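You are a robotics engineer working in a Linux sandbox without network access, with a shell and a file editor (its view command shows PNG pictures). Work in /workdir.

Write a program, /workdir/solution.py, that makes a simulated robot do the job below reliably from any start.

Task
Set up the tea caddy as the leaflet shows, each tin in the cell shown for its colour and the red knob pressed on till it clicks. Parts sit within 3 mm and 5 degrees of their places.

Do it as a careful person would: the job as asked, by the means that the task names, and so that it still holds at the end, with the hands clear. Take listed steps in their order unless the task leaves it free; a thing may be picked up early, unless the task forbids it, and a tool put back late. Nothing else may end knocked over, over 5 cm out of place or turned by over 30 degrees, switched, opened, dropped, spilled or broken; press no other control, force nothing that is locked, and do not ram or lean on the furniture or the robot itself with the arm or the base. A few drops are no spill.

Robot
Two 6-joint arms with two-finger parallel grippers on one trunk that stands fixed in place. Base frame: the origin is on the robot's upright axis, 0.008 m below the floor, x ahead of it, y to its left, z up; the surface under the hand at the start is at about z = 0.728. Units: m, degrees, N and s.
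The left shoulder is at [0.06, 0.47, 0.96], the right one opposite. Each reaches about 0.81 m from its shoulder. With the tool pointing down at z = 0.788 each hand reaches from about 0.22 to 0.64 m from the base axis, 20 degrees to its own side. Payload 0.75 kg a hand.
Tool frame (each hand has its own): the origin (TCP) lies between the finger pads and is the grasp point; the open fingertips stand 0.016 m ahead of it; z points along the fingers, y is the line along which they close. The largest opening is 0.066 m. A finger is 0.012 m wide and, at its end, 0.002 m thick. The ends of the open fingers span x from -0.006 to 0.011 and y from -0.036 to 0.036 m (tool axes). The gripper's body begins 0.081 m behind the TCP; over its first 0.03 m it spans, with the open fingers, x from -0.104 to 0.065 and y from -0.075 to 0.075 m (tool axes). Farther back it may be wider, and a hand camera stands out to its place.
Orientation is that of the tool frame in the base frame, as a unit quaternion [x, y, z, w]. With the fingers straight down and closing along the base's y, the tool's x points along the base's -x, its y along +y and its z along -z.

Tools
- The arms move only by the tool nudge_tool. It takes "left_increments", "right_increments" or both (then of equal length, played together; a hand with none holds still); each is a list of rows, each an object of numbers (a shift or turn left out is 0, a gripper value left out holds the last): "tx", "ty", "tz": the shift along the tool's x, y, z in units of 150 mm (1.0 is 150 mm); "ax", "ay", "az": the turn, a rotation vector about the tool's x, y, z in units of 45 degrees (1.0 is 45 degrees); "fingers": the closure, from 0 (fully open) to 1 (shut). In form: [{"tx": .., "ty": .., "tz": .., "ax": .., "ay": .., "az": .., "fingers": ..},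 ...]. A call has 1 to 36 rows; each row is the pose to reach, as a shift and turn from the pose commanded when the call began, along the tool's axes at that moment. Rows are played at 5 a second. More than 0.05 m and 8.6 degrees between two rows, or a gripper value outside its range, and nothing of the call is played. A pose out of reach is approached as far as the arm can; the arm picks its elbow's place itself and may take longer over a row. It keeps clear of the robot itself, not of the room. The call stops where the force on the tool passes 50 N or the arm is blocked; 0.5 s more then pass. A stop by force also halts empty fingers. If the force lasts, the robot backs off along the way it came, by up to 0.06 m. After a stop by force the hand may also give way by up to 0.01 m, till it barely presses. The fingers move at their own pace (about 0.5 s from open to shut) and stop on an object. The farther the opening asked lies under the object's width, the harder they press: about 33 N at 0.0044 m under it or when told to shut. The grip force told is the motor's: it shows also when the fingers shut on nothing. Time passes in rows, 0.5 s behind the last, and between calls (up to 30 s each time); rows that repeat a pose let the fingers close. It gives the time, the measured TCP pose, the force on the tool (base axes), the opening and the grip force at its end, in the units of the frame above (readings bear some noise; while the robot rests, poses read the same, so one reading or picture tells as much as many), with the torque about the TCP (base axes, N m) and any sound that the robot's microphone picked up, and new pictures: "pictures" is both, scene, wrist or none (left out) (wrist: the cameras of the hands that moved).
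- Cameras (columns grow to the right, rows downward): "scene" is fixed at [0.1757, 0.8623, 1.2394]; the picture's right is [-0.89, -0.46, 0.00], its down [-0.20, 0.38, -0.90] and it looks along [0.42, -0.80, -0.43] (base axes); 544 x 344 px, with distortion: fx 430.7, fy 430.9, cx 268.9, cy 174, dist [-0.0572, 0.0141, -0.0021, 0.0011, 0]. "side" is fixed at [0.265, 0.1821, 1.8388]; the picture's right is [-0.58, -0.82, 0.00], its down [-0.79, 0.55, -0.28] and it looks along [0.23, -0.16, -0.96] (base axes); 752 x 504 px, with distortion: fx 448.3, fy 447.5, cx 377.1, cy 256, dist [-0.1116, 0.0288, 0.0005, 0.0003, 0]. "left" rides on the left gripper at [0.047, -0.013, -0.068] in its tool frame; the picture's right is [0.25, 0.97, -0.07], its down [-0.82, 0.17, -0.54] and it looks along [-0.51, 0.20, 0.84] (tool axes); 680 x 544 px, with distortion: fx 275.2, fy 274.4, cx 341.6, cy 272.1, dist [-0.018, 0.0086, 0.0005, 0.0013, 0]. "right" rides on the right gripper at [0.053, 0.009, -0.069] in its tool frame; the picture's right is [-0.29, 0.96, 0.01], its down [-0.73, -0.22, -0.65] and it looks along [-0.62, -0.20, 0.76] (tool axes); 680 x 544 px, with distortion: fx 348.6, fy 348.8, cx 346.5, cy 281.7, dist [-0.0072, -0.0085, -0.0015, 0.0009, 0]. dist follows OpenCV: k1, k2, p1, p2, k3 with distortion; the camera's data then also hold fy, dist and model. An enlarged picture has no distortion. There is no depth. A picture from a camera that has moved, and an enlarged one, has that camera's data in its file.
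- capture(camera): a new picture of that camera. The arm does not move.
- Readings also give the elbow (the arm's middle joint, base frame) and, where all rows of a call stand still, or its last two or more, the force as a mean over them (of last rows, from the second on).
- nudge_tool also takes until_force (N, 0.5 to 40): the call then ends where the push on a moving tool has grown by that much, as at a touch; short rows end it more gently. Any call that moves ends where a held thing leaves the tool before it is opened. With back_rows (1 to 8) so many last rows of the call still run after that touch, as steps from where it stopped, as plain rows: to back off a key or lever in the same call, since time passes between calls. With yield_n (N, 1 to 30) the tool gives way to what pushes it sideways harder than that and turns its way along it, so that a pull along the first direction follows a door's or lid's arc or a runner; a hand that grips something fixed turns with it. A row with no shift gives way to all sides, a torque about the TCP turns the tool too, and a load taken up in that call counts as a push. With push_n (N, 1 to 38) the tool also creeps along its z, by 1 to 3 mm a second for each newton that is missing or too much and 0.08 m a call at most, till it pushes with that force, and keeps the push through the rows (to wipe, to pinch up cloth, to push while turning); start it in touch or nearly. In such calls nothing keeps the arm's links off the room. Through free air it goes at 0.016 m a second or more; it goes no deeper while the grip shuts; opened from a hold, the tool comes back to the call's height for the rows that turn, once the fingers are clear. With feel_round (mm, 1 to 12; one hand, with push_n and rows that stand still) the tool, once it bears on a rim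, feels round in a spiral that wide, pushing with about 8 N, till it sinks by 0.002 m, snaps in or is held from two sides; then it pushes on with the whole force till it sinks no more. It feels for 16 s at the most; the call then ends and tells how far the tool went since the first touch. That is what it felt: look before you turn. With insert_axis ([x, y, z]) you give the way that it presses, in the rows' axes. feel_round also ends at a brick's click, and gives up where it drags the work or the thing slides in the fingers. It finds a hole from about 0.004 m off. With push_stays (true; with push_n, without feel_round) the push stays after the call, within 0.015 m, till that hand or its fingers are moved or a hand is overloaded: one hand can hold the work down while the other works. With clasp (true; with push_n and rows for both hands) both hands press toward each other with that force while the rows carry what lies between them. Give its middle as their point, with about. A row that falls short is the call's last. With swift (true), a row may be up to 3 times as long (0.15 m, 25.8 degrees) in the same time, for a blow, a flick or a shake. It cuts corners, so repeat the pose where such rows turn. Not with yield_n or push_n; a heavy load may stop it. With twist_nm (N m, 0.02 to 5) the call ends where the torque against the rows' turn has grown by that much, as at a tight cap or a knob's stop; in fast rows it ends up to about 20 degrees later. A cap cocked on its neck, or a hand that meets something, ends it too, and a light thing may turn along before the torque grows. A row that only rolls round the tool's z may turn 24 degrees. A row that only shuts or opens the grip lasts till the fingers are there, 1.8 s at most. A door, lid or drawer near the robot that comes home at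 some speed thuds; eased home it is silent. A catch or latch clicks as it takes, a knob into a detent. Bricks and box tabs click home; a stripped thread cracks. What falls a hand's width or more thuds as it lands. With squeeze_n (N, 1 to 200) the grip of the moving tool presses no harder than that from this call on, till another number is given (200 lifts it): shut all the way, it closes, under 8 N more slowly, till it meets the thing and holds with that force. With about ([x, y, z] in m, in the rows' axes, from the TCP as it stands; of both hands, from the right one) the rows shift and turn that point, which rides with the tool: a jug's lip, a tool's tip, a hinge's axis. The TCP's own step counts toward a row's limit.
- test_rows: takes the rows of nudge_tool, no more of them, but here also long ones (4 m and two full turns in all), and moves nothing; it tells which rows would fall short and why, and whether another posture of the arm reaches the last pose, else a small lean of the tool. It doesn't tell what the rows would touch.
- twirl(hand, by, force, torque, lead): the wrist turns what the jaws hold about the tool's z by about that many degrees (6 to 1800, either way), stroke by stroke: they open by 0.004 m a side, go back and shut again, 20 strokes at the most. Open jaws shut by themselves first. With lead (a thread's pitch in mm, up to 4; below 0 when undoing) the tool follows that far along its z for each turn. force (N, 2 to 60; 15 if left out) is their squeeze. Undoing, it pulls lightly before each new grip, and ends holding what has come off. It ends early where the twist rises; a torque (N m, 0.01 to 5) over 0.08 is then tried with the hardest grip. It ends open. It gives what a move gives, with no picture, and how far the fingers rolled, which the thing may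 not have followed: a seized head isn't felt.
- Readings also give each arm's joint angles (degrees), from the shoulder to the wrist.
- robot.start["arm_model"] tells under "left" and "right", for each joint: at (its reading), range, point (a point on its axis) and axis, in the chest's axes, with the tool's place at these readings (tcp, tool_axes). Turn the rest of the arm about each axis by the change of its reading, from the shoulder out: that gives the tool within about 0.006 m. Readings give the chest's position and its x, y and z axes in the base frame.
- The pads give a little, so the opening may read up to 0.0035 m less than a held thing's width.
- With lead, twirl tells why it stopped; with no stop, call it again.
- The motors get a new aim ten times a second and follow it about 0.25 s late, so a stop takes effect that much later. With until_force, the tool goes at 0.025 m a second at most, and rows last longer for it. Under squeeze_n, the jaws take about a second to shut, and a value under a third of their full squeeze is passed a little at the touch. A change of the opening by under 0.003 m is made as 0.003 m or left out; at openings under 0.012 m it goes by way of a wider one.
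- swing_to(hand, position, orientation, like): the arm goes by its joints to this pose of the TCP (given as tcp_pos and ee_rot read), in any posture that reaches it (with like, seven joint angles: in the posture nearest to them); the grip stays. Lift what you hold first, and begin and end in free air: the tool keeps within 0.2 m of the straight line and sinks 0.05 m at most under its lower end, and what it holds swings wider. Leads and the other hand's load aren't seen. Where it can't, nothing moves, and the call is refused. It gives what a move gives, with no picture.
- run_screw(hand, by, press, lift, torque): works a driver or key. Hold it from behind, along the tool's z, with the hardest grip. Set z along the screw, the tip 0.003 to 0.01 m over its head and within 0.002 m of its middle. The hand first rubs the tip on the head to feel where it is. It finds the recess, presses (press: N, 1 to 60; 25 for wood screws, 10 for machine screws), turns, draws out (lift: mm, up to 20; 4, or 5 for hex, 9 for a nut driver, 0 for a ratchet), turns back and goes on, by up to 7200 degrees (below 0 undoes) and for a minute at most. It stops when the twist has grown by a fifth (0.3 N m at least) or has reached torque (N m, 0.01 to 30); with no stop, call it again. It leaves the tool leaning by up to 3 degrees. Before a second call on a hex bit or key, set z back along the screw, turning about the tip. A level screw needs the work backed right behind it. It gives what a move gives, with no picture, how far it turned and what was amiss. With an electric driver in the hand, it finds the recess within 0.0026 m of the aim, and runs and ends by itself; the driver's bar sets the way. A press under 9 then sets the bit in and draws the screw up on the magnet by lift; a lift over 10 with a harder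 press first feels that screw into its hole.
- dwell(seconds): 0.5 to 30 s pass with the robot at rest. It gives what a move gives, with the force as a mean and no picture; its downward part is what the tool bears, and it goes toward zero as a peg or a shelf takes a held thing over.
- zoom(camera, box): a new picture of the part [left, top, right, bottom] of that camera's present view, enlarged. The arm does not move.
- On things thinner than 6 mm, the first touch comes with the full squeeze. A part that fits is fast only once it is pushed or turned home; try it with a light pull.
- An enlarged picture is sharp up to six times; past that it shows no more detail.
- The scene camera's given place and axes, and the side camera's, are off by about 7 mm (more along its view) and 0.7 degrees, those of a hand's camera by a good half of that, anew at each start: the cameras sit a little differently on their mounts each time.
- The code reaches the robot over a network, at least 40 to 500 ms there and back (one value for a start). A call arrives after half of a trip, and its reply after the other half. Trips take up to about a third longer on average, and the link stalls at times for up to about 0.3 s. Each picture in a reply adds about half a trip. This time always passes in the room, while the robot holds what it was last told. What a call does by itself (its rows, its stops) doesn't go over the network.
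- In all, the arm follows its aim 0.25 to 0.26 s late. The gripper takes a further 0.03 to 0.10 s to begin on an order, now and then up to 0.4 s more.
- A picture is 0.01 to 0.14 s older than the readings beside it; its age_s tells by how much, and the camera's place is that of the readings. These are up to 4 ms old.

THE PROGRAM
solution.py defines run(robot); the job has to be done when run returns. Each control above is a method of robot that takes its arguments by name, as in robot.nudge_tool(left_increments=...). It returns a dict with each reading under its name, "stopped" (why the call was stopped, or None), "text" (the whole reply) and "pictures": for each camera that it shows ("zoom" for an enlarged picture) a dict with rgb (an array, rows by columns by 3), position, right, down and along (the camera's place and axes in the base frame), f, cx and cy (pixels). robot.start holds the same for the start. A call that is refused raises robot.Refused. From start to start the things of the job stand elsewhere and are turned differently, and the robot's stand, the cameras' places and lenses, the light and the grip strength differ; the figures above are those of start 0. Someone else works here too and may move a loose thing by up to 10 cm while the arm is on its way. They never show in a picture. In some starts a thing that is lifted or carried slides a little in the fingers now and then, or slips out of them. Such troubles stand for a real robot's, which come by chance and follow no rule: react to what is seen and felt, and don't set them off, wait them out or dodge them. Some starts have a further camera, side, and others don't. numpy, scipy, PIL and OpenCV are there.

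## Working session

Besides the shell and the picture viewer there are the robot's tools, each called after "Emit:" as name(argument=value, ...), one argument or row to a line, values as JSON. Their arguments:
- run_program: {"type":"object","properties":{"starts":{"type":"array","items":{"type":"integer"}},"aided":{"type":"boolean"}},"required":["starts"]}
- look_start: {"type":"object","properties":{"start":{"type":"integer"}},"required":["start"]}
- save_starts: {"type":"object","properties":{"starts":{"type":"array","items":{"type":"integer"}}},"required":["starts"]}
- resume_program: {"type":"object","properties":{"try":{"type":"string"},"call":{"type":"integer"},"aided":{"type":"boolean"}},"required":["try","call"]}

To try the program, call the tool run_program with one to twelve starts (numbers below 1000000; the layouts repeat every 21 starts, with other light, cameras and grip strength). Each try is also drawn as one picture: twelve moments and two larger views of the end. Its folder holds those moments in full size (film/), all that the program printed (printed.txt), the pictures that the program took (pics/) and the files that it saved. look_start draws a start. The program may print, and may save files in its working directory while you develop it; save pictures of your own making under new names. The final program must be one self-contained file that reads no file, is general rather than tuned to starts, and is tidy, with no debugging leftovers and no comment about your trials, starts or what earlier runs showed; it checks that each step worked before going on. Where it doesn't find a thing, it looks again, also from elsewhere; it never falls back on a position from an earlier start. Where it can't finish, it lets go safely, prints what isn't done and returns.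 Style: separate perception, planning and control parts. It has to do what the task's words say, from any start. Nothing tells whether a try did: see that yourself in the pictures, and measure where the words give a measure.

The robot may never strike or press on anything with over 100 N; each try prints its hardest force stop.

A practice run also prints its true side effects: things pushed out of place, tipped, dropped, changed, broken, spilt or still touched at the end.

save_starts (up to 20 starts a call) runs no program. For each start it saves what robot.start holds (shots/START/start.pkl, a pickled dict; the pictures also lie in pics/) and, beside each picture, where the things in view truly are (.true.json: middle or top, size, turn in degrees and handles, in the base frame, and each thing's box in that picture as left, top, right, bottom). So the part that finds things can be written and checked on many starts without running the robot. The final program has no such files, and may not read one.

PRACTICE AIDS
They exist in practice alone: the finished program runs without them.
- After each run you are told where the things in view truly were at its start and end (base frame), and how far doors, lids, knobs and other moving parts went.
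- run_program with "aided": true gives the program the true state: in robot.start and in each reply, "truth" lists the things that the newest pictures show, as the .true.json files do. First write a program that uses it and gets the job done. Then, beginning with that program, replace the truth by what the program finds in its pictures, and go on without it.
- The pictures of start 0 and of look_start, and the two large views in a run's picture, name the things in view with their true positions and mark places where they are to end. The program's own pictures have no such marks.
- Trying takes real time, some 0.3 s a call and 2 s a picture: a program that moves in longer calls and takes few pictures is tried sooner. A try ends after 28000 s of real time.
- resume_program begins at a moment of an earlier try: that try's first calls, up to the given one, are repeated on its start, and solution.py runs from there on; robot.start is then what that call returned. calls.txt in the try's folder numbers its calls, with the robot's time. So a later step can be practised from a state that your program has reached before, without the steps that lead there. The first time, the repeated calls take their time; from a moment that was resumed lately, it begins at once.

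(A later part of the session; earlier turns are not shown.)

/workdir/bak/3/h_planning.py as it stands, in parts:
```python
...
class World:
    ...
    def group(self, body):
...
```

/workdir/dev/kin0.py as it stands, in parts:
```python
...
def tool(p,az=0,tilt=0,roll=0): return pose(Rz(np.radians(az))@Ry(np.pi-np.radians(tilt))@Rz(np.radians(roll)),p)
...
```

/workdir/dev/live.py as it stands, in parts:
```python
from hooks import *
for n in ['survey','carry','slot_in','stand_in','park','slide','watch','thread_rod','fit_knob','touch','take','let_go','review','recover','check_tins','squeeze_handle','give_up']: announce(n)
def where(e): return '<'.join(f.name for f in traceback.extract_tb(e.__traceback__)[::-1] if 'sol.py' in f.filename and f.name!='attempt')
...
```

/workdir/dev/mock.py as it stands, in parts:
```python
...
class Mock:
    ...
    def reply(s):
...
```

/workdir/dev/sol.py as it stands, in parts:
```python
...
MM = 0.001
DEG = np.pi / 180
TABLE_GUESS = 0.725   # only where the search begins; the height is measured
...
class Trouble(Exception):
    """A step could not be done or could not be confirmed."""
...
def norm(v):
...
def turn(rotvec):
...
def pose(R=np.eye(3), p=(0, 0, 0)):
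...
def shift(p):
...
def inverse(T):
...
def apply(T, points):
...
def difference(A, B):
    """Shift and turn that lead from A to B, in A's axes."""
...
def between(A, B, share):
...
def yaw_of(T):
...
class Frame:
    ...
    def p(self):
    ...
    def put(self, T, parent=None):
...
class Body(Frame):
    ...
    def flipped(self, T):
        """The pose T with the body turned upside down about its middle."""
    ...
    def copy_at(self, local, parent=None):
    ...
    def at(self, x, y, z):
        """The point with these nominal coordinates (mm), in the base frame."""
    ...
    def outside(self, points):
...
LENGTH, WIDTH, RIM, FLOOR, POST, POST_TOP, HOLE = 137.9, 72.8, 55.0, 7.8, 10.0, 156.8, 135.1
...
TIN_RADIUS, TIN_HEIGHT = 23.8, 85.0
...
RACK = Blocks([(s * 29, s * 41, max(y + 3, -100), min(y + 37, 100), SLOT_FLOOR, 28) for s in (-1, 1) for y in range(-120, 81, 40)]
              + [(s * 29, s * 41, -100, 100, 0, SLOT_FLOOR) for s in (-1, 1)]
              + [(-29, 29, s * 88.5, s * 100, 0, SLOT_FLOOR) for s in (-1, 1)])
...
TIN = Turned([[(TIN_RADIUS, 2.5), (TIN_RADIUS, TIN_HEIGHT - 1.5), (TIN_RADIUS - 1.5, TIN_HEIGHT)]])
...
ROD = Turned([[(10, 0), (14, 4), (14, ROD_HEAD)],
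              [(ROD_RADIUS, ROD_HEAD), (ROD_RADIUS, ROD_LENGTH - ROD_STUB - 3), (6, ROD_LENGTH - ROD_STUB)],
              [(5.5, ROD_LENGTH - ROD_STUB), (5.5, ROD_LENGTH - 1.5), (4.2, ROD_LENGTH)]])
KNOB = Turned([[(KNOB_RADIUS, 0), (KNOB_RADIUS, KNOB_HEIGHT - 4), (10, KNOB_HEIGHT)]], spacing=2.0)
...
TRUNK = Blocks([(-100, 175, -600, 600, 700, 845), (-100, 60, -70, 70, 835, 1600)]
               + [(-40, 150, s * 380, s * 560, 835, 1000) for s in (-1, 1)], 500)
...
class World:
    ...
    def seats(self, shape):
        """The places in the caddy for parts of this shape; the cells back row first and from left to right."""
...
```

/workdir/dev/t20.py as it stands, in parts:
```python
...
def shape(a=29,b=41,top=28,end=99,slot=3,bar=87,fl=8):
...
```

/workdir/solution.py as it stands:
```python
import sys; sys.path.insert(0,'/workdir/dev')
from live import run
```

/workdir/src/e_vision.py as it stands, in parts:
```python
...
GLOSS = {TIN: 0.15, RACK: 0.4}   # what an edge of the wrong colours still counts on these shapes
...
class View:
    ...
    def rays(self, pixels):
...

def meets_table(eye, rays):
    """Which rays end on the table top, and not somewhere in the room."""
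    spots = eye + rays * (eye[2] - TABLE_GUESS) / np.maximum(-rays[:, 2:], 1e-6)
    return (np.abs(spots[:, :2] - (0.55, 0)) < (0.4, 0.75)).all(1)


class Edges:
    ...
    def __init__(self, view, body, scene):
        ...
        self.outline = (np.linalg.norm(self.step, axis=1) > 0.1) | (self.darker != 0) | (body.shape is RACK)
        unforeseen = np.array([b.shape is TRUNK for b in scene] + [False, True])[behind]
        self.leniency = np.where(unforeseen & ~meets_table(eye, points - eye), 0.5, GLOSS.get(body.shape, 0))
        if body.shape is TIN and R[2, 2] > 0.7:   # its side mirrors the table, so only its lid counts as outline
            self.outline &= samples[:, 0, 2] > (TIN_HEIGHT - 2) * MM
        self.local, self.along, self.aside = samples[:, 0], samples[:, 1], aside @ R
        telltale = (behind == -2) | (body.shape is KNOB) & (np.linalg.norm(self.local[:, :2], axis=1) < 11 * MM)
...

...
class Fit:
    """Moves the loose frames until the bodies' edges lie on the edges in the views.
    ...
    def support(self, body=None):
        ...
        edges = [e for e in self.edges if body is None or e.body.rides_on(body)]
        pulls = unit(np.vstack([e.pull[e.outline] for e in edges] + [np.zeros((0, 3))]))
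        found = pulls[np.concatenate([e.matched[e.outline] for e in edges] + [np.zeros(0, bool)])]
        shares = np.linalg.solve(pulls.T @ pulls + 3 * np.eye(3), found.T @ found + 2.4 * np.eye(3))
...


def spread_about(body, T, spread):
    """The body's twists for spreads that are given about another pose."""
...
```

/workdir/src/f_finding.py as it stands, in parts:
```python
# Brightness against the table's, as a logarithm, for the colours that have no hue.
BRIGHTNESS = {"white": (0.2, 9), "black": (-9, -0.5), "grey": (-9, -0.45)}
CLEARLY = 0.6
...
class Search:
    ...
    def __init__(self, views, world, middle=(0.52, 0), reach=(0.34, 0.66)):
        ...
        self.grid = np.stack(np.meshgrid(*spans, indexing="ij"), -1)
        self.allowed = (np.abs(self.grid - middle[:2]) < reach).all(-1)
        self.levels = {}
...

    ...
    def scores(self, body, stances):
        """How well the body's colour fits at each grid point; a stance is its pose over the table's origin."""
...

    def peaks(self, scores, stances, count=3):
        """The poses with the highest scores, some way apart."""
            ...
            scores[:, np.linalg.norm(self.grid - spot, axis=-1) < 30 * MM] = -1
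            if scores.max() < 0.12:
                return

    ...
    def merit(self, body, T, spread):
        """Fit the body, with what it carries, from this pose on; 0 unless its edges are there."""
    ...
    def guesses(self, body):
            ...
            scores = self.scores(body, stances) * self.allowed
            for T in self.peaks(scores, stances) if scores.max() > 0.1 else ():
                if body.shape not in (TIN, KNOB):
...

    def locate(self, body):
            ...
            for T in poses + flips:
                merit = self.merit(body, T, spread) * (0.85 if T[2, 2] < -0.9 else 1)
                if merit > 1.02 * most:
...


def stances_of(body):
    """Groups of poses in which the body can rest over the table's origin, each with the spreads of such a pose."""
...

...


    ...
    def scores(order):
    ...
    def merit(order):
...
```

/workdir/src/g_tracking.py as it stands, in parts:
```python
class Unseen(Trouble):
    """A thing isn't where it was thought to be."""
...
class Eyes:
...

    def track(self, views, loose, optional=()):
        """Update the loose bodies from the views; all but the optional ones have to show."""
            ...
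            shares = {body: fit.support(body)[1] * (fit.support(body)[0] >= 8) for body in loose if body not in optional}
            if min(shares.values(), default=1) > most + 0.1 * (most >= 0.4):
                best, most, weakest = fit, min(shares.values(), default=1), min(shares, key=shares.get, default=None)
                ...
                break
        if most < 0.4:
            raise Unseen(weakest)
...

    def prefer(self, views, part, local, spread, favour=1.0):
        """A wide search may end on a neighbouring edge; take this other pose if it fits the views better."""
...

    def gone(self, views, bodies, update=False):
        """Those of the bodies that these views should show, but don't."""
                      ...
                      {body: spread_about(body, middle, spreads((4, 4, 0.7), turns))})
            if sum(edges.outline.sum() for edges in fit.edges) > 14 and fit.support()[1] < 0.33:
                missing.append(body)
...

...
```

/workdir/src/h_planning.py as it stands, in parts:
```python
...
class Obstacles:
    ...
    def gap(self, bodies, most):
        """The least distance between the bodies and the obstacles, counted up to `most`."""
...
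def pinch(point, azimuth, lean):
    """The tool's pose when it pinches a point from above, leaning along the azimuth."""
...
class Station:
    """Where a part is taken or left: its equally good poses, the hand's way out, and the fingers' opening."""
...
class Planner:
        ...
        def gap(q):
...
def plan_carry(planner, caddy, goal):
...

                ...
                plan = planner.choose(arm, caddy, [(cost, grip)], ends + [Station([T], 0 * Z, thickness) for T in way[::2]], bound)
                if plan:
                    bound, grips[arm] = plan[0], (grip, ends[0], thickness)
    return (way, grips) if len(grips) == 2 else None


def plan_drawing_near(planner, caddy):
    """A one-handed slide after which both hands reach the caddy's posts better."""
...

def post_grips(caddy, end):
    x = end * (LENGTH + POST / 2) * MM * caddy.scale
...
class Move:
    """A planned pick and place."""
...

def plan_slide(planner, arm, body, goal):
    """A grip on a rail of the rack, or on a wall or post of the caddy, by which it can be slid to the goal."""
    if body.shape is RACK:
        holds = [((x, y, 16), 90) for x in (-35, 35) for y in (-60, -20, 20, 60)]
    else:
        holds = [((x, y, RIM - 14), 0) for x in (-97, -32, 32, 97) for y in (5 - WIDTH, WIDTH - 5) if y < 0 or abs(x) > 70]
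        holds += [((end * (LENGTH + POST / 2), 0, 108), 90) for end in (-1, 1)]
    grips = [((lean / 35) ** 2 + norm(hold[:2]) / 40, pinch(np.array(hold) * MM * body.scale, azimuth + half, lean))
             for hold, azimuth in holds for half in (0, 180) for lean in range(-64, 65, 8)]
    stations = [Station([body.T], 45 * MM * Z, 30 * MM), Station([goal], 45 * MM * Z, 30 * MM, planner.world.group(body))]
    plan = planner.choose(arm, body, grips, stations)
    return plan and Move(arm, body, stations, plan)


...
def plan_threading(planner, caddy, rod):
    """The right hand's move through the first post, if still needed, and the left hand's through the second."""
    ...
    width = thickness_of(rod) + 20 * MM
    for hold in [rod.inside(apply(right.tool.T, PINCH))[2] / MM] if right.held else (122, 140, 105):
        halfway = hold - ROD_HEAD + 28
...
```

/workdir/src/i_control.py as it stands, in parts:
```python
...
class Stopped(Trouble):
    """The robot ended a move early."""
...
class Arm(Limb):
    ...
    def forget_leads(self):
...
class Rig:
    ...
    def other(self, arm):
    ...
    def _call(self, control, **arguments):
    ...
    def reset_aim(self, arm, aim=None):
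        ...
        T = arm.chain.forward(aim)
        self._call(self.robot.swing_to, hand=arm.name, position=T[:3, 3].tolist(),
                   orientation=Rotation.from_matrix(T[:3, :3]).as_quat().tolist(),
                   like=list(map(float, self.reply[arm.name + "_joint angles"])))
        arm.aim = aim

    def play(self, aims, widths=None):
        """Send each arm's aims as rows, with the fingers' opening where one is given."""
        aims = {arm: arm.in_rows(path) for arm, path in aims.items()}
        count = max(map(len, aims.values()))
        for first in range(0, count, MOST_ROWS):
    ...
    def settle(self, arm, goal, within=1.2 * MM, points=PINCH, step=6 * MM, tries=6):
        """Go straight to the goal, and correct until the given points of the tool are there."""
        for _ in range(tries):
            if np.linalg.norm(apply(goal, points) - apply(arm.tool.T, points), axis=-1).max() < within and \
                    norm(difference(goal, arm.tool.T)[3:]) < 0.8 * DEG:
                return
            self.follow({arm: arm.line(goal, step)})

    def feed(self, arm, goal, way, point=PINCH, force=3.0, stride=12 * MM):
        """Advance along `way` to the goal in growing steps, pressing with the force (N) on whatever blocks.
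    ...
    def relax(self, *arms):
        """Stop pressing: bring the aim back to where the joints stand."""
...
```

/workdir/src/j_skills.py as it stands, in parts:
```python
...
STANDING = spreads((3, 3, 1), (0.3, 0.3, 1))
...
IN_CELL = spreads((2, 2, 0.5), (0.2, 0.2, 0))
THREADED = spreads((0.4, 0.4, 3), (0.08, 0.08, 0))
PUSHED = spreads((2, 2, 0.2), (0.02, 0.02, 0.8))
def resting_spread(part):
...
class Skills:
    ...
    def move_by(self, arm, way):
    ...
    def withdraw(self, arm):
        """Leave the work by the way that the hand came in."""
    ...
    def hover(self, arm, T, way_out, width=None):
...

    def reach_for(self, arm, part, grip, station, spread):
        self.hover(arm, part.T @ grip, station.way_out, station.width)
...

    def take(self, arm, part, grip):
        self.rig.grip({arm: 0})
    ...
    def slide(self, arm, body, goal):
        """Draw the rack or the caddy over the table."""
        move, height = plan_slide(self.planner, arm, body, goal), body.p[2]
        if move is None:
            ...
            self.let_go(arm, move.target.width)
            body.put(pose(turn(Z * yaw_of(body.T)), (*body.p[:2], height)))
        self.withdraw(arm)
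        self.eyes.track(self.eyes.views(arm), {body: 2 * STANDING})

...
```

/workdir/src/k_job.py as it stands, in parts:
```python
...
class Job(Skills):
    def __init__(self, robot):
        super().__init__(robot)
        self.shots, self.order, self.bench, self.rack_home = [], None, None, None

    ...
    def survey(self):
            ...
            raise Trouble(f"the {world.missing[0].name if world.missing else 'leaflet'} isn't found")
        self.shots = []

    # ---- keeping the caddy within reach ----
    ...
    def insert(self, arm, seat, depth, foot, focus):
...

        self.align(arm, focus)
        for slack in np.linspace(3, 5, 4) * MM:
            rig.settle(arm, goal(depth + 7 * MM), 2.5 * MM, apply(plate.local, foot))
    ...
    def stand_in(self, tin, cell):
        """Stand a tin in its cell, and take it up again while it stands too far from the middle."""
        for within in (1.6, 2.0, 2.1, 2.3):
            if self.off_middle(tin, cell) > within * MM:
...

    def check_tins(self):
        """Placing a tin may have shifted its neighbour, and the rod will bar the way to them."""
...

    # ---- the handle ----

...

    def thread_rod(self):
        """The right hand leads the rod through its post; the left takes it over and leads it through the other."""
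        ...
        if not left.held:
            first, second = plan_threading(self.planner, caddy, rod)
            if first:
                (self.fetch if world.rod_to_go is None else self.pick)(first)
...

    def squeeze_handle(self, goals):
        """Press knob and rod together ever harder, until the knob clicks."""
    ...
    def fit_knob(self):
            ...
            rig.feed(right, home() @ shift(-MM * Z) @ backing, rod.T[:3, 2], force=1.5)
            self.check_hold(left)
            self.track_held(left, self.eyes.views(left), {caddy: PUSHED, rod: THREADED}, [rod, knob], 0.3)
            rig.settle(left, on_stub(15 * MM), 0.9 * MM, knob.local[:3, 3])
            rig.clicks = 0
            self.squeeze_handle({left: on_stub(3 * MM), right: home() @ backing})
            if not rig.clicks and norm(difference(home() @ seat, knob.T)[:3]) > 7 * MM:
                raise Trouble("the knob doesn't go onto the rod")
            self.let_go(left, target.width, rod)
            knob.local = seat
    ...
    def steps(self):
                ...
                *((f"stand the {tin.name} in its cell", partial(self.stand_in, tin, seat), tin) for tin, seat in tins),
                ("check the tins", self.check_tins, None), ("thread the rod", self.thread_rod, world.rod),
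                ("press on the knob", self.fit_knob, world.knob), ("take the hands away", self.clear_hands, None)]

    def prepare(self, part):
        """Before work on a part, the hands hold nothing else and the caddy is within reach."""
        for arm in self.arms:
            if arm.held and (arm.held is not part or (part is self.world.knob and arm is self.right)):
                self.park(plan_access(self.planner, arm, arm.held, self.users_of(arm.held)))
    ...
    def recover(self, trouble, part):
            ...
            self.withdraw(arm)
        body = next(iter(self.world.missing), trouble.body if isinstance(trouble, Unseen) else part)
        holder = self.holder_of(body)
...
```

View /workdir/v/a.jpg

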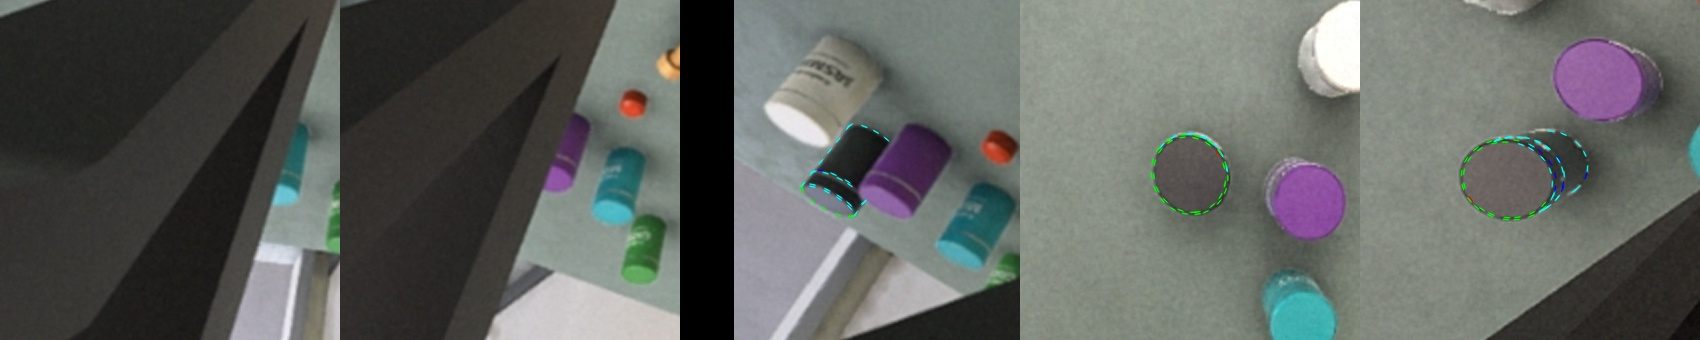

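```bash
cd /workdir
PYTHONPATH=. python3 - <<'E'
from dev.ed import *
# 1 unknown backgrounds don't count as support
sub('src/e_vision.py','''        unforeseen = np.array([b.shape is TRUNK for b in scene] + [False, True])[behind]
        self.leniency = np.where(unforeseen & ~meets_table(eye, points - eye), 0.5, GLOSS.get(body.shape, 0))
''','''        unforeseen = np.array([b.shape is TRUNK for b in scene] + [False, True])[behind] & ~meets_table(eye, points - eye)
        self.leniency = np.where(unforeseen, 0.5, GLOSS.get(body.shape, 0))
''')
sub('src/e_vision.py','''        self.local, self.along, self.aside = samples''','''        self.proof = self.outline & ~unforeseen
        self.local, self.along, self.aside = samples''')
sub('src/e_vision.py','e.pull[e.outline]','e.pull[e.proof]'); sub('src/e_vision.py','e.matched[e.outline]','e.matched[e.proof]')
sub('src/g_tracking.py','edges.outline.sum()','edges.proof.sum()')
sub('src/e_vision.py','''    spots = eye + rays * (eye[2] - TABLE_GUESS) / np.maximum(-rays[:, 2:], 1e-6)
    return (np.abs(spots[:, :2] - (0.55, 0)) < (0.4, 0.75)).all(1)''','''    return over_table(eye + rays * (eye[2] - TABLE_GUESS) / np.maximum(-rays[:, 2:], 1e-6))''')
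sub('src/e_vision.py','''def meets_table(''','''def over_table(points):
    return (np.abs(points[..., :2] - (0.56, 0)) < (0.39, 0.72)).all(-1)


def meets_table(''')
# 2 search
sub('src/f_finding.py','self.allowed = (np.abs(self.grid - middle[:2]) < reach).all(-1)','self.allowed = (np.abs(self.grid - middle[:2]) < reach).all(-1) & over_table(self.grid)')
sub('src/f_finding.py','"black": (-9, -0.5)','"black": (-9, -0.35)')
sub('src/f_finding.py','def peaks(self, scores, stances, count=3):','def peaks(self, scores, stances, count=6):')
sub('src/f_finding.py','if scores.max() < 0.12:','if scores.max() < 0.08:')
sub('src/f_finding.py','if scores.max() > 0.1 else ()','if scores.max() > 0.08 else ()')
sub('src/k_job.py','''        body = next(iter(self.world.missing), trouble''','''        if not self.surveyed:
            return
        body = next(iter(self.world.missing), trouble''')
sub('src/k_job.py','''        self.shots, self.order, self.bench, self.rack_home = [], None, None, None''','''        self.shots, self.surveyed, self.order, self.bench, self.rack_home = [], False, None, None, None''')
sub('src/k_job.py','''        self.shots = []
''','''        self.shots, self.surveyed = [], True
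''')
# 3 reach_for
cut('src/j_skills.py','    def reach_for(','    def take(','''    def size_up(self, arm, part, spread):
        """Look at a part from close by, and at its neighbours; return how far it is from where it was."""
        small, before = self.world.small, part.middle
        doubtful = part in small and (part.shape is KNOB or not part.upright)
        views = self.eyes.views(arm, part.outside(part.shape.vertices) if doubtful else None)
        if doubtful and self.eyes.lies_otherwise(views, part):
            raise Trouble(f"the {part.name} lies another way round")
        self.eyes.track(views, {part: spread})
        for body in self.eyes.gone(views[:1], [b for b in small if b is not part and norm(b.p - part.p) < 0.2]):
            raise Unseen(body)
        return norm(part.middle - before)

    def reach_for(self, arm, part, grip, station, spread):
        """Bring the open fingers round the part, once it has been seen at rest."""
        self.hover(arm, part.T @ grip, station.way_out, station.width)
        for _ in range(5):
            moved = self.size_up(arm, part, spread)
            self.rig.settle(arm, shift(station.way_out) @ part.T @ grip, 3 * MM)
            if moved < 6 * MM:
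                break
        self.rig.settle(arm, part.T @ grip, 2 * MM)
        self.eyes.track(self.eyes.views(arm), {part: 0.4 * spread}, least=0.2)
        self.rig.settle(arm, part.T @ grip, 1.2 * MM)

''')
sub('src/g_tracking.py','def track(self, views, loose, optional=()):','def track(self, views, loose, optional=(), least=0.4):')
sub('src/g_tracking.py','most + 0.1 * (most >= 0.4)','most + 0.1 * (most >= least)')
sub('src/g_tracking.py','if most < 0.4:','if most < least:')
cut('src/g_tracking.py','    def prefer(','    def gone(','''    def evidence_for(self, views, part, local, spread, rounds=(1, 0.4)):
        """How well the part fits the views from this pose on, and the pose that it ends in."""
        before, part.local = part.local, local
        fit = Fit([(view, part) for view in views], [*self.world.known, self.world.trunk], {part: spread(part)}, rounds)
        found, part.local = part.local, before
        return fit.evidence(), found

    def prefer(self, views, part, local, spread):
        """A wide search may end on a neighbouring edge; take this other pose if it fits the views better."""
        options = [self.evidence_for(views, part, start, lambda _: spread) for start in (part.local, local)]
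        part.local = max(options, key=lambda option: option[0])[1]

    def lies_otherwise(self, views, part):
        """Try all the ways in which a tin or the knob can rest where it is; tell whether another one fits better."""
        def weigh(T, spread):
            evidence, T = self.evidence_for(views, part, T, lambda b: spread_about(b, shift(b.middle), spread), (1, 0.5, 0.15))
            return evidence * plausibility(T), T

        spot = shift((*part.middle[:2], self.world.table))
        ([standing], spread), (lying, lying_spread) = stances_of(part)
        options = [weigh(spot @ T, spread) for T in (standing, part.flipped(standing))]
        most, best = max(options + [weigh(spot @ T, lying_spread) for T in lying], key=lambda option: option[0])
        otherwise = best[:3, 2] @ part.T[:3, 2] < 0.95 and most > max(1.1 * weigh(part.T, spread)[0], CLEARLY)
        part.put(best if otherwise else part.T)
        return otherwise

''')
sub('src/f_finding.py','self.merit(body, T, spread) * (0.85 if T[2, 2] < -0.9 else 1)','self.merit(body, T, spread) * plausibility(T)')
sub('src/f_finding.py','''def stances_of(body):''','''def plausibility(T):
    """Things seldom stand on their heads."""
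    return 0.85 if T[2, 2] < -0.9 else 1


def stances_of(body):''')
# 4 blocked
sub('src/i_control.py','''        for _ in range(tries):
            if np.linalg.norm(apply(goal, points) - apply(arm.tool.T, points), axis=-1).max() < within and \\
                    norm(difference(goal, arm.tool.T)[3:]) < 0.8 * DEG:
                return
''','''        for done in range(tries):
            miss = np.linalg.norm(apply(goal, points) - apply(arm.tool.T, points), axis=-1).max()
            if miss < within and norm(difference(goal, arm.tool.T)[3:]) < 0.8 * DEG:
                return
            if done >= 2 and miss > 9 * MM:
                arm.forget_leads()
                self.relax(arm)
                raise Stopped(f"something is in the {arm.name} hand's way")
''')
# 5 reset_aim
cut('src/i_control.py','''        self._call(self.robot.swing_to''','    def play(','''        try:
            self._call(self.robot.swing_to, hand=arm.name, position=T[:3, 3].tolist(),
                       orientation=Rotation.from_matrix(T[:3, :3]).as_quat().tolist(),
                       like=list(map(float, self.reply[arm.name + "_joint angles"])))
            arm.aim = aim
        except Stopped:
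            arm.aim = arm.q   # where the robot leaves it after a stop or a release

''')
# 6 knob entry
sub('src/k_job.py','''            rig.settle(left, on_stub(15 * MM), 0.9 * MM, knob.local[:3, 3])
            rig.clicks = 0
            self.squeeze_handle({left: on_stub(3 * MM), right: home() @ backing})
            if not rig.clicks and norm(difference(home() @ seat, knob.T)[:3]) > 7 * MM:
                raise Trouble("the knob doesn't go onto the rod")
''','''            rig.clicks = 0
            self.slip_on(on_stub)
            self.squeeze_handle({left: on_stub(3 * MM), right: home() @ backing})
''')
sub('src/k_job.py','''            self.check_hold(left)
            self.track_held(left, self.eyes.views(left), {caddy: PUSHED, rod: THREADED}, [rod, knob], 0.3)
''','')
sub('src/k_job.py','''    def squeeze_handle(''','''    def slip_on(self, on_stub):
        """Feel lightly for the stub with the knob's bore; on_stub gives the tool's pose at a distance from home."""
        left, knob, rod, axis = self.left, self.world.knob, self.world.rod, self.world.rod.T[:3, 2]
        for misses in range(7):
            self.check_hold(left)
            self.track_held(left, self.eyes.views(left), {self.world.caddy: PUSHED, rod: THREADED}, [rod, knob], 0.3)
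            aside = shift(min(misses // 2, 2) * MM * turn(axis * 2.4 * misses) @ Z)
            self.rig.settle(left, aside @ on_stub(15 * MM), 0.9 * MM, knob.local[:3, 3])
            if self.rig.feed(left, aside @ on_stub(4 * MM), -axis, knob.local[:3, 3], force=2.0, stride=4 * MM) < 3 * MM:
                return
            self.move_by(left, 14 * MM * axis)
        raise Trouble("the knob doesn't go onto the rod")

    def squeeze_handle(''')
# 8 variety, 9 tins
sub('src/k_job.py','''        """Before work on a part, the hands hold nothing else and the caddy is within reach."""
        for arm in self.arms:
            if arm.held and (arm.held is not part or (part is self.world.knob and arm is self.right)):''','''        """Before work on a part, the hands hold nothing else, nor by a grip that keeps failing, and the caddy is near."""
        for arm in self.arms:
            failing = self.planner.variety and part.shape in (TIN, KNOB)
            if arm.held and (arm.held is not part or failing or (part is self.world.knob and arm is self.right)):''')
sub('src/k_job.py','for within in (1.6, 2.0, 2.1, 2.3):','for within in (1.5, 1.7, 1.9, 2.1, 2.3):')
sub('src/k_job.py','''        self.align(arm, focus)
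        for within in np.geomspace''','''        self.align(arm, focus, [tin])
        for within in np.geomspace''')
cut('src/k_job.py','    def check_tins(self):','    # ---- the handle','''    def check_tins(self, limits):
        """Measure all the tins, since later work may have shifted one; each round has its limit (mm)."""
        caddy, tins = self.world.caddy, [self.world.tins[colour] for colour in self.order]
        cells = dict(zip(tins, self.world.seats(TIN)))
        for tin in sorted(tins, key=lambda tin: not self.holder_of(tin)):
            if self.off_middle(tin, cells[tin]) > 15 * MM:
                self.stand_in(tin, cells[tin])
        for limit in limits:
            lids = np.array([tin.at(0, 0, TIN_HEIGHT + 2) for tin in tins])
            for arm in self.arms:
                self.watch(arm, lids, 0.26, 50, self.rig.other(arm).bodies)
            self.eyes.track(self.eyes.views(self.left, lids) + self.eyes.views(self.right, lids),
                            {caddy: PUSHED, **dict.fromkeys(tins, 0.5 * IN_CELL)}, tins)
            shifted = [tin for tin in tins if self.off_middle(tin, cells[tin]) > limit * MM]
            for tin in shifted:
                self.stand_in(tin, cells[tin])
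            if not shifted:
                return

''')
sub('src/k_job.py','''("check the tins", self.check_tins, None), ("thread the rod", self.thread_rod, world.rod),
                ("press on the knob", self.fit_knob, world.knob), ("take''','''("centre the tins", partial(self.check_tins, (2.1, 2.3, 2.5)), None),
                ("thread the rod", self.thread_rod, world.rod), ("press on the knob", self.fit_knob, world.knob),
                ("check the tins", partial(self.check_tins, (2.9,)), None), ("take''')
# 7 rod
cut('src/h_planning.py','def plan_drawing_near(','def post_grips','''def plan_drawing(planner, body, awkwardness):
    """A one-handed slide through free room to where the body's awkwardness (m) is least."""
    obstacles = planner.obstacles(ignore=planner.world.group(body))
    obstacles.floor, options = 0, []
    for x, y, yaw in itertools.product(np.arange(-0.12, 0.13, 0.02), np.arange(-0.12, 0.13, 0.02), (-20, -10, 0, 10, 20)):
        ghost = body.copy_at(pose(turn(Z * yaw * DEG), body.middle + (x, y, 0)) @ shift(-body.middle) @ body.T)
        if over_table(ghost.outside(body.shape.vertices) - 0.05 * X).all():
            options.append((awkwardness(ghost) + 0.1 * np.hypot(x, y) + abs(yaw) * MM, ghost.T))
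    room = min(obstacles.gap([body], 12 * MM) - 2 * MM, 10 * MM)
    for _, goal in sorted(options, key=lambda option: option[0]):
        if obstacles.gap([body.copy_at(between(body.T, goal, share)) for share in (1, 0.75, 0.5, 0.25)], 12 * MM) > room:
            moves = [move for move in (plan_slide(planner, arm, body, goal) for arm in planner.arms) if move]
            if moves:
                return min(moves, key=lambda move: move.cost)
    raise Trouble(f"the hands can't reach the {body.name}")


def plan_drawing_near(planner, caddy):
    """A slide after which both hands reach the caddy's posts better."""
    return plan_drawing(planner, caddy, lambda ghost: max(
        norm(ghost.at(-arm.chain.side * LENGTH, 0, HOLE) - arm.chain.shoulder) for arm in planner.arms))


def plan_drawing_clear(planner, rod):
    """A slide that brings the middle of a fallen rod out into the open, within the right hand's reach."""
    others = np.vstack(planner.obstacles(ignore=[rod]).skins)[:, :2]

    def awkwardness(ghost):
        room = np.linalg.norm(others - ghost.middle[:2], axis=1).min()
        return 2 * max(0.1 - room, 0) + max(abs(norm(ghost.middle - planner.arms[1].chain.shoulder) - 0.5) - 0.1, 0)

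    return plan_drawing(planner, rod, awkwardness)


''')
cut('src/h_planning.py','def plan_slide(','    stations = [Station([body.T], 45','''def plan_slide(planner, arm, body, goal):
    """A grip on the rod, a rail of the rack, or a wall or post of the caddy, by which it can be slid to the goal."""
    if body.shape is ROD:
        holds = [((0, 0, z), Z) for z in range(40, 310, 22)]
    elif body.shape is RACK:
        holds = [((x, y, 16), Y) for x in (-35, 35) for y in (-60, -20, 20, 60)]
    else:
        holds = [((x, y, RIM - 14), X) for x in (-97, -32, 32, 97) for y in (5 - WIDTH, WIDTH - 5) if y < 0 or abs(x) > 70]
        holds += [((end * (LENGTH + POST / 2), 0, 108), Y) for end in (-1, 1)]
    holds = [(body.at(*point), np.arctan2(*(body.T[:3, :3] @ along)[1::-1]) / DEG) for point, along in holds]
    grips = [((lean / 35) ** 2 + norm((point - body.middle)[:2]) / 0.04, inverse(body.T) @ pinch(point, azimuth + half, lean))
             for point, azimuth in holds for half in (0, 180) for lean in range(-64, 65, 8)]
''')
sub('src/j_skills.py','''        """Draw the rack or the caddy over the table."""
        move, height = plan_slide(self.planner, arm, body, goal), body.p[2]''','''        """Draw the rack, the caddy or the rod over the table."""
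        move, start, middle = plan_slide(self.planner, arm, body, goal), body.T, body.middle''')
sub('src/j_skills.py','''            body.put(pose(turn(Z * yaw_of(body.T)), (*body.p[:2], height)))
        self.withdraw(arm)
        self.eyes.track(self.eyes.views(arm), {body: 2 * STANDING})''','''            body.put(pose(turn(Z * yaw_of(body.T @ inverse(start))), (*body.middle[:2], middle[2])) @ shift(-middle) @ start)
        self.withdraw(arm)
        self.eyes.track(self.eyes.views(arm), {body: 2 * resting_spread(body)})''')
sub('src/h_planning.py','''            if plan:
                return first, Move(left, rod, stations, plan)
    raise Trouble("no grip for the rod")''','''            if plan:
                return first, Move(left, rod, stations, plan)
    return None''')
sub('src/h_planning.py','else (122, 140, 105):','else (122, 140, 105, 158):')
sub('src/k_job.py','''            first, second = plan_threading(self.planner, caddy, rod)
''','''            first, second = self.plan_rod()
''')
sub('src/k_job.py','''    def thread_rod(self):''','''    def plan_rod(self):
        """The two hands' moves with the rod; a fallen one is first drawn clear, and a badly held one laid down."""
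        rod = self.world.rod
        for _ in range(4):
            moves = plan_threading(self.planner, self.world.caddy, rod)
            if moves:
                return moves
            if self.right.held:
                self.lay_down(self.right)
            elif self.world.rod_to_go is None:
                move = plan_drawing_clear(self.planner, rod)
                self.slide(move.arm, rod, move.poses[-1])
        raise Trouble("no grip for the rod")

    def thread_rod(self):''')
sub('dev/live.py',"'check_tins',","'check_tins','slip_on','lay_down',")
E
python3 build.py; bash dev/s.sh 030_start18 668 678 | grep -E 'found|gone'; python3 mont.py v/a.jpg 1 1500 runs/030_start18/loc_067*.jpg; cat dev/mock.py
```

```text
2775 lines
677 gone [] of 1
677 found rod [372.9 -155.9 726.5] [-71.1 69.5 69.7]
import os,sys,time
os.makedirs('/tmp/mock'+sys.argv[1],exist_ok=True); os.chdir('/tmp/mock'+sys.argv[1])
import live; from hooks import *
Eyes.views=lambda *a,**k:[]; Eyes.track=lambda *a,**k:[]; Eyes.gone=Eyes.prefer=lambda *a,**k:[]; G.pics=False; sol.ATTEMPTS=1
class Mock:
    class Refused(Exception): pass
    def __init__(s,st):
        s.job=offline(st); s.start=s.job.rig.reply; s.t=0
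        s.cmd={a.name:a.chain.forward(a.aim) for a in s.job.arms}; s.w={a.name:.066 for a in s.job.arms}; s.q={a.name:a.q for a in s.job.arms}
    def reply(s):
        r=dict(stopped=None,text='',time=s.t)
        for a in s.job.arms:
            n=a.name; aim=a.chain.solve(s.cmd[n]); aim=aim+DROOP*a.chain.levers(aim); q=s.q[n]=np.clip(s.q[n],aim-FRICTION,aim+FRICTION); T=a.chain.forward(q)
            j=np.zeros(7); j[MOVING_JOINTS]=q*a.chain.signs/DEG
            r.update({n+'_joint angles':j,n+'_tcp_pos':T[:3,3],n+'_ee_rot':Rotation.from_matrix(T[:3,:3]).as_quat(),n+'_gripper_width':s.w[n],n+'_force':[0,0,0],n+'_wrist_torque':[0,0,0]})
        return r
    def dwell(s,seconds): return s.reply()
    def swing_to(s,hand,position,orientation,like): s.cmd[hand]=pose(Rotation.from_quat(orientation).as_matrix(),position); return s.reply()
    def nudge_tool(s,**k):
        for a in s.job.arms:
            rows=k.get(a.name+'_increments')
            if rows:
                Ts=[pose()]+[twist(np.array([r.get(c,0) for c in'tx ty tz ax ay az'.split()])*np.repeat([.15,45*DEG],3)) for r in rows]
                for A,B in zip(Ts,Ts[1:]): d=difference(A,B); assert norm(d[:3])<.05 and norm(d[3:])<8.6*DEG,d
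                s.cmd[a.name]=s.cmd[a.name]@Ts[-1]; n=len(rows)
                if 'fingers' in rows[-1]:
                    p=apply(a.tool.T,PINCH)[None]; near=[b for b in s.job.world.things if b.distance(p)[0]<.002]
                    s.w[a.name]=max([(1-rows[-1]['fingers'])*.066]+[(.01 if abs(a.tool.T[:3,1]@b.T[:3,0])>.5 else .044*b.scale) if b.shape is CADDY else thickness_of(b) for b in near[:1]])
        s.t+=n*.2+.8; return s.reply()
def sq(job,goals):
    ax=job.world.rod.T[:3,2]; job.rig.clicks=1
    for a,g in goals.items():
        q=a.line(g)[-1]; L=Limb(a.chain,a.pressing_aim(-22*a.chain.side*ax,q=q),a.width); print(a.name[0],'%.0f'%(Obstacles([job.world.trunk],0).gap(L.outer,.09)/MM),'lean %.0f'%(np.arccos(abs(g[:3,2]@ax))/DEG),end=' ')
Job.squeeze_handle=sq
for st in map(int,sys.argv[1:]):
    t=time.time(); m=Mock(st); print('##',st,end=' '); live.run(m); print(f'sim {m.t:.0f}s calls {G.n} cpu {time.time()-t:.0f}s',flush=True)
```

View /workdir/v/a.jpg

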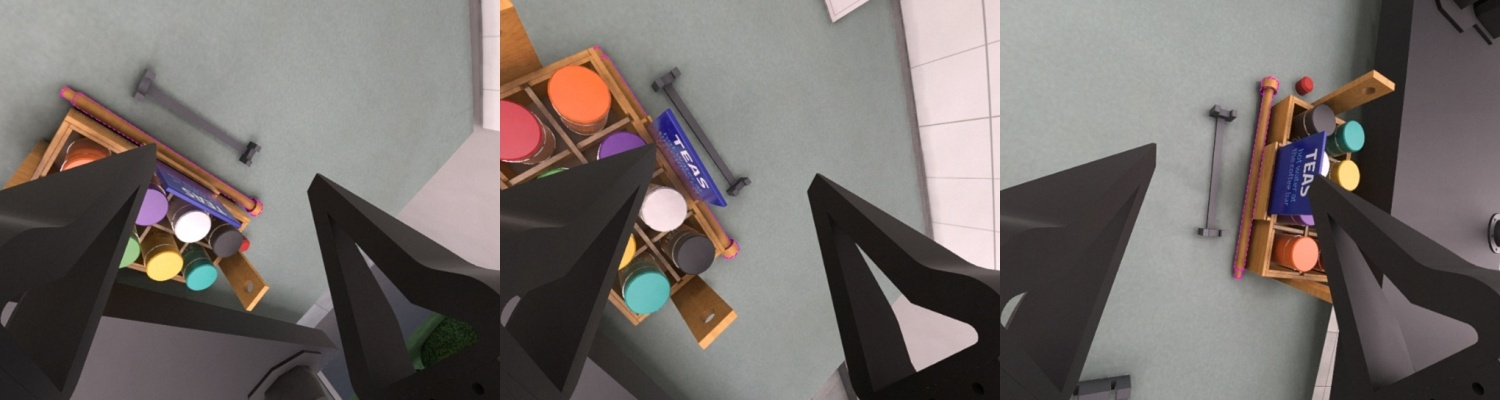

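```bash
cd /workdir && ls && wc -l src/*.py && cat build.py && cat dev/plan.json
```

```text
__pycache__
bak
build.py
dev
mont.py
pics
runs
shots
solution.py
src
start0
surveys
v
   114 src/a_geometry.py
   174 src/b_shapes.py
    72 src/c_parts.py
   104 src/d_kinematics.py
    90 src/d_world.py
   239 src/e_vision.py
   336 src/f_finding.py
    97 src/g_calibration.py
   111 src/g_tracking.py
   502 src/h_planning.py
   198 src/i_control.py
   261 src/j_skills.py
   477 src/k_job.py
  2775 total
import glob,sys
s=''.join(open(f).read() for f in sorted(glob.glob('/workdir/src/*.py')))
open('/workdir/dev/sol.py','w').write(s); compile(s,'sol','exec')
if sys.argv[1:]==['final']: open('/workdir/solution.py','w').write(s)
else: open('/workdir/solution.py','w').write("import sys; sys.path.insert(0,'/workdir/dev')\nfrom live import run\n")
print(len(s.splitlines()),'lines')
{}
```

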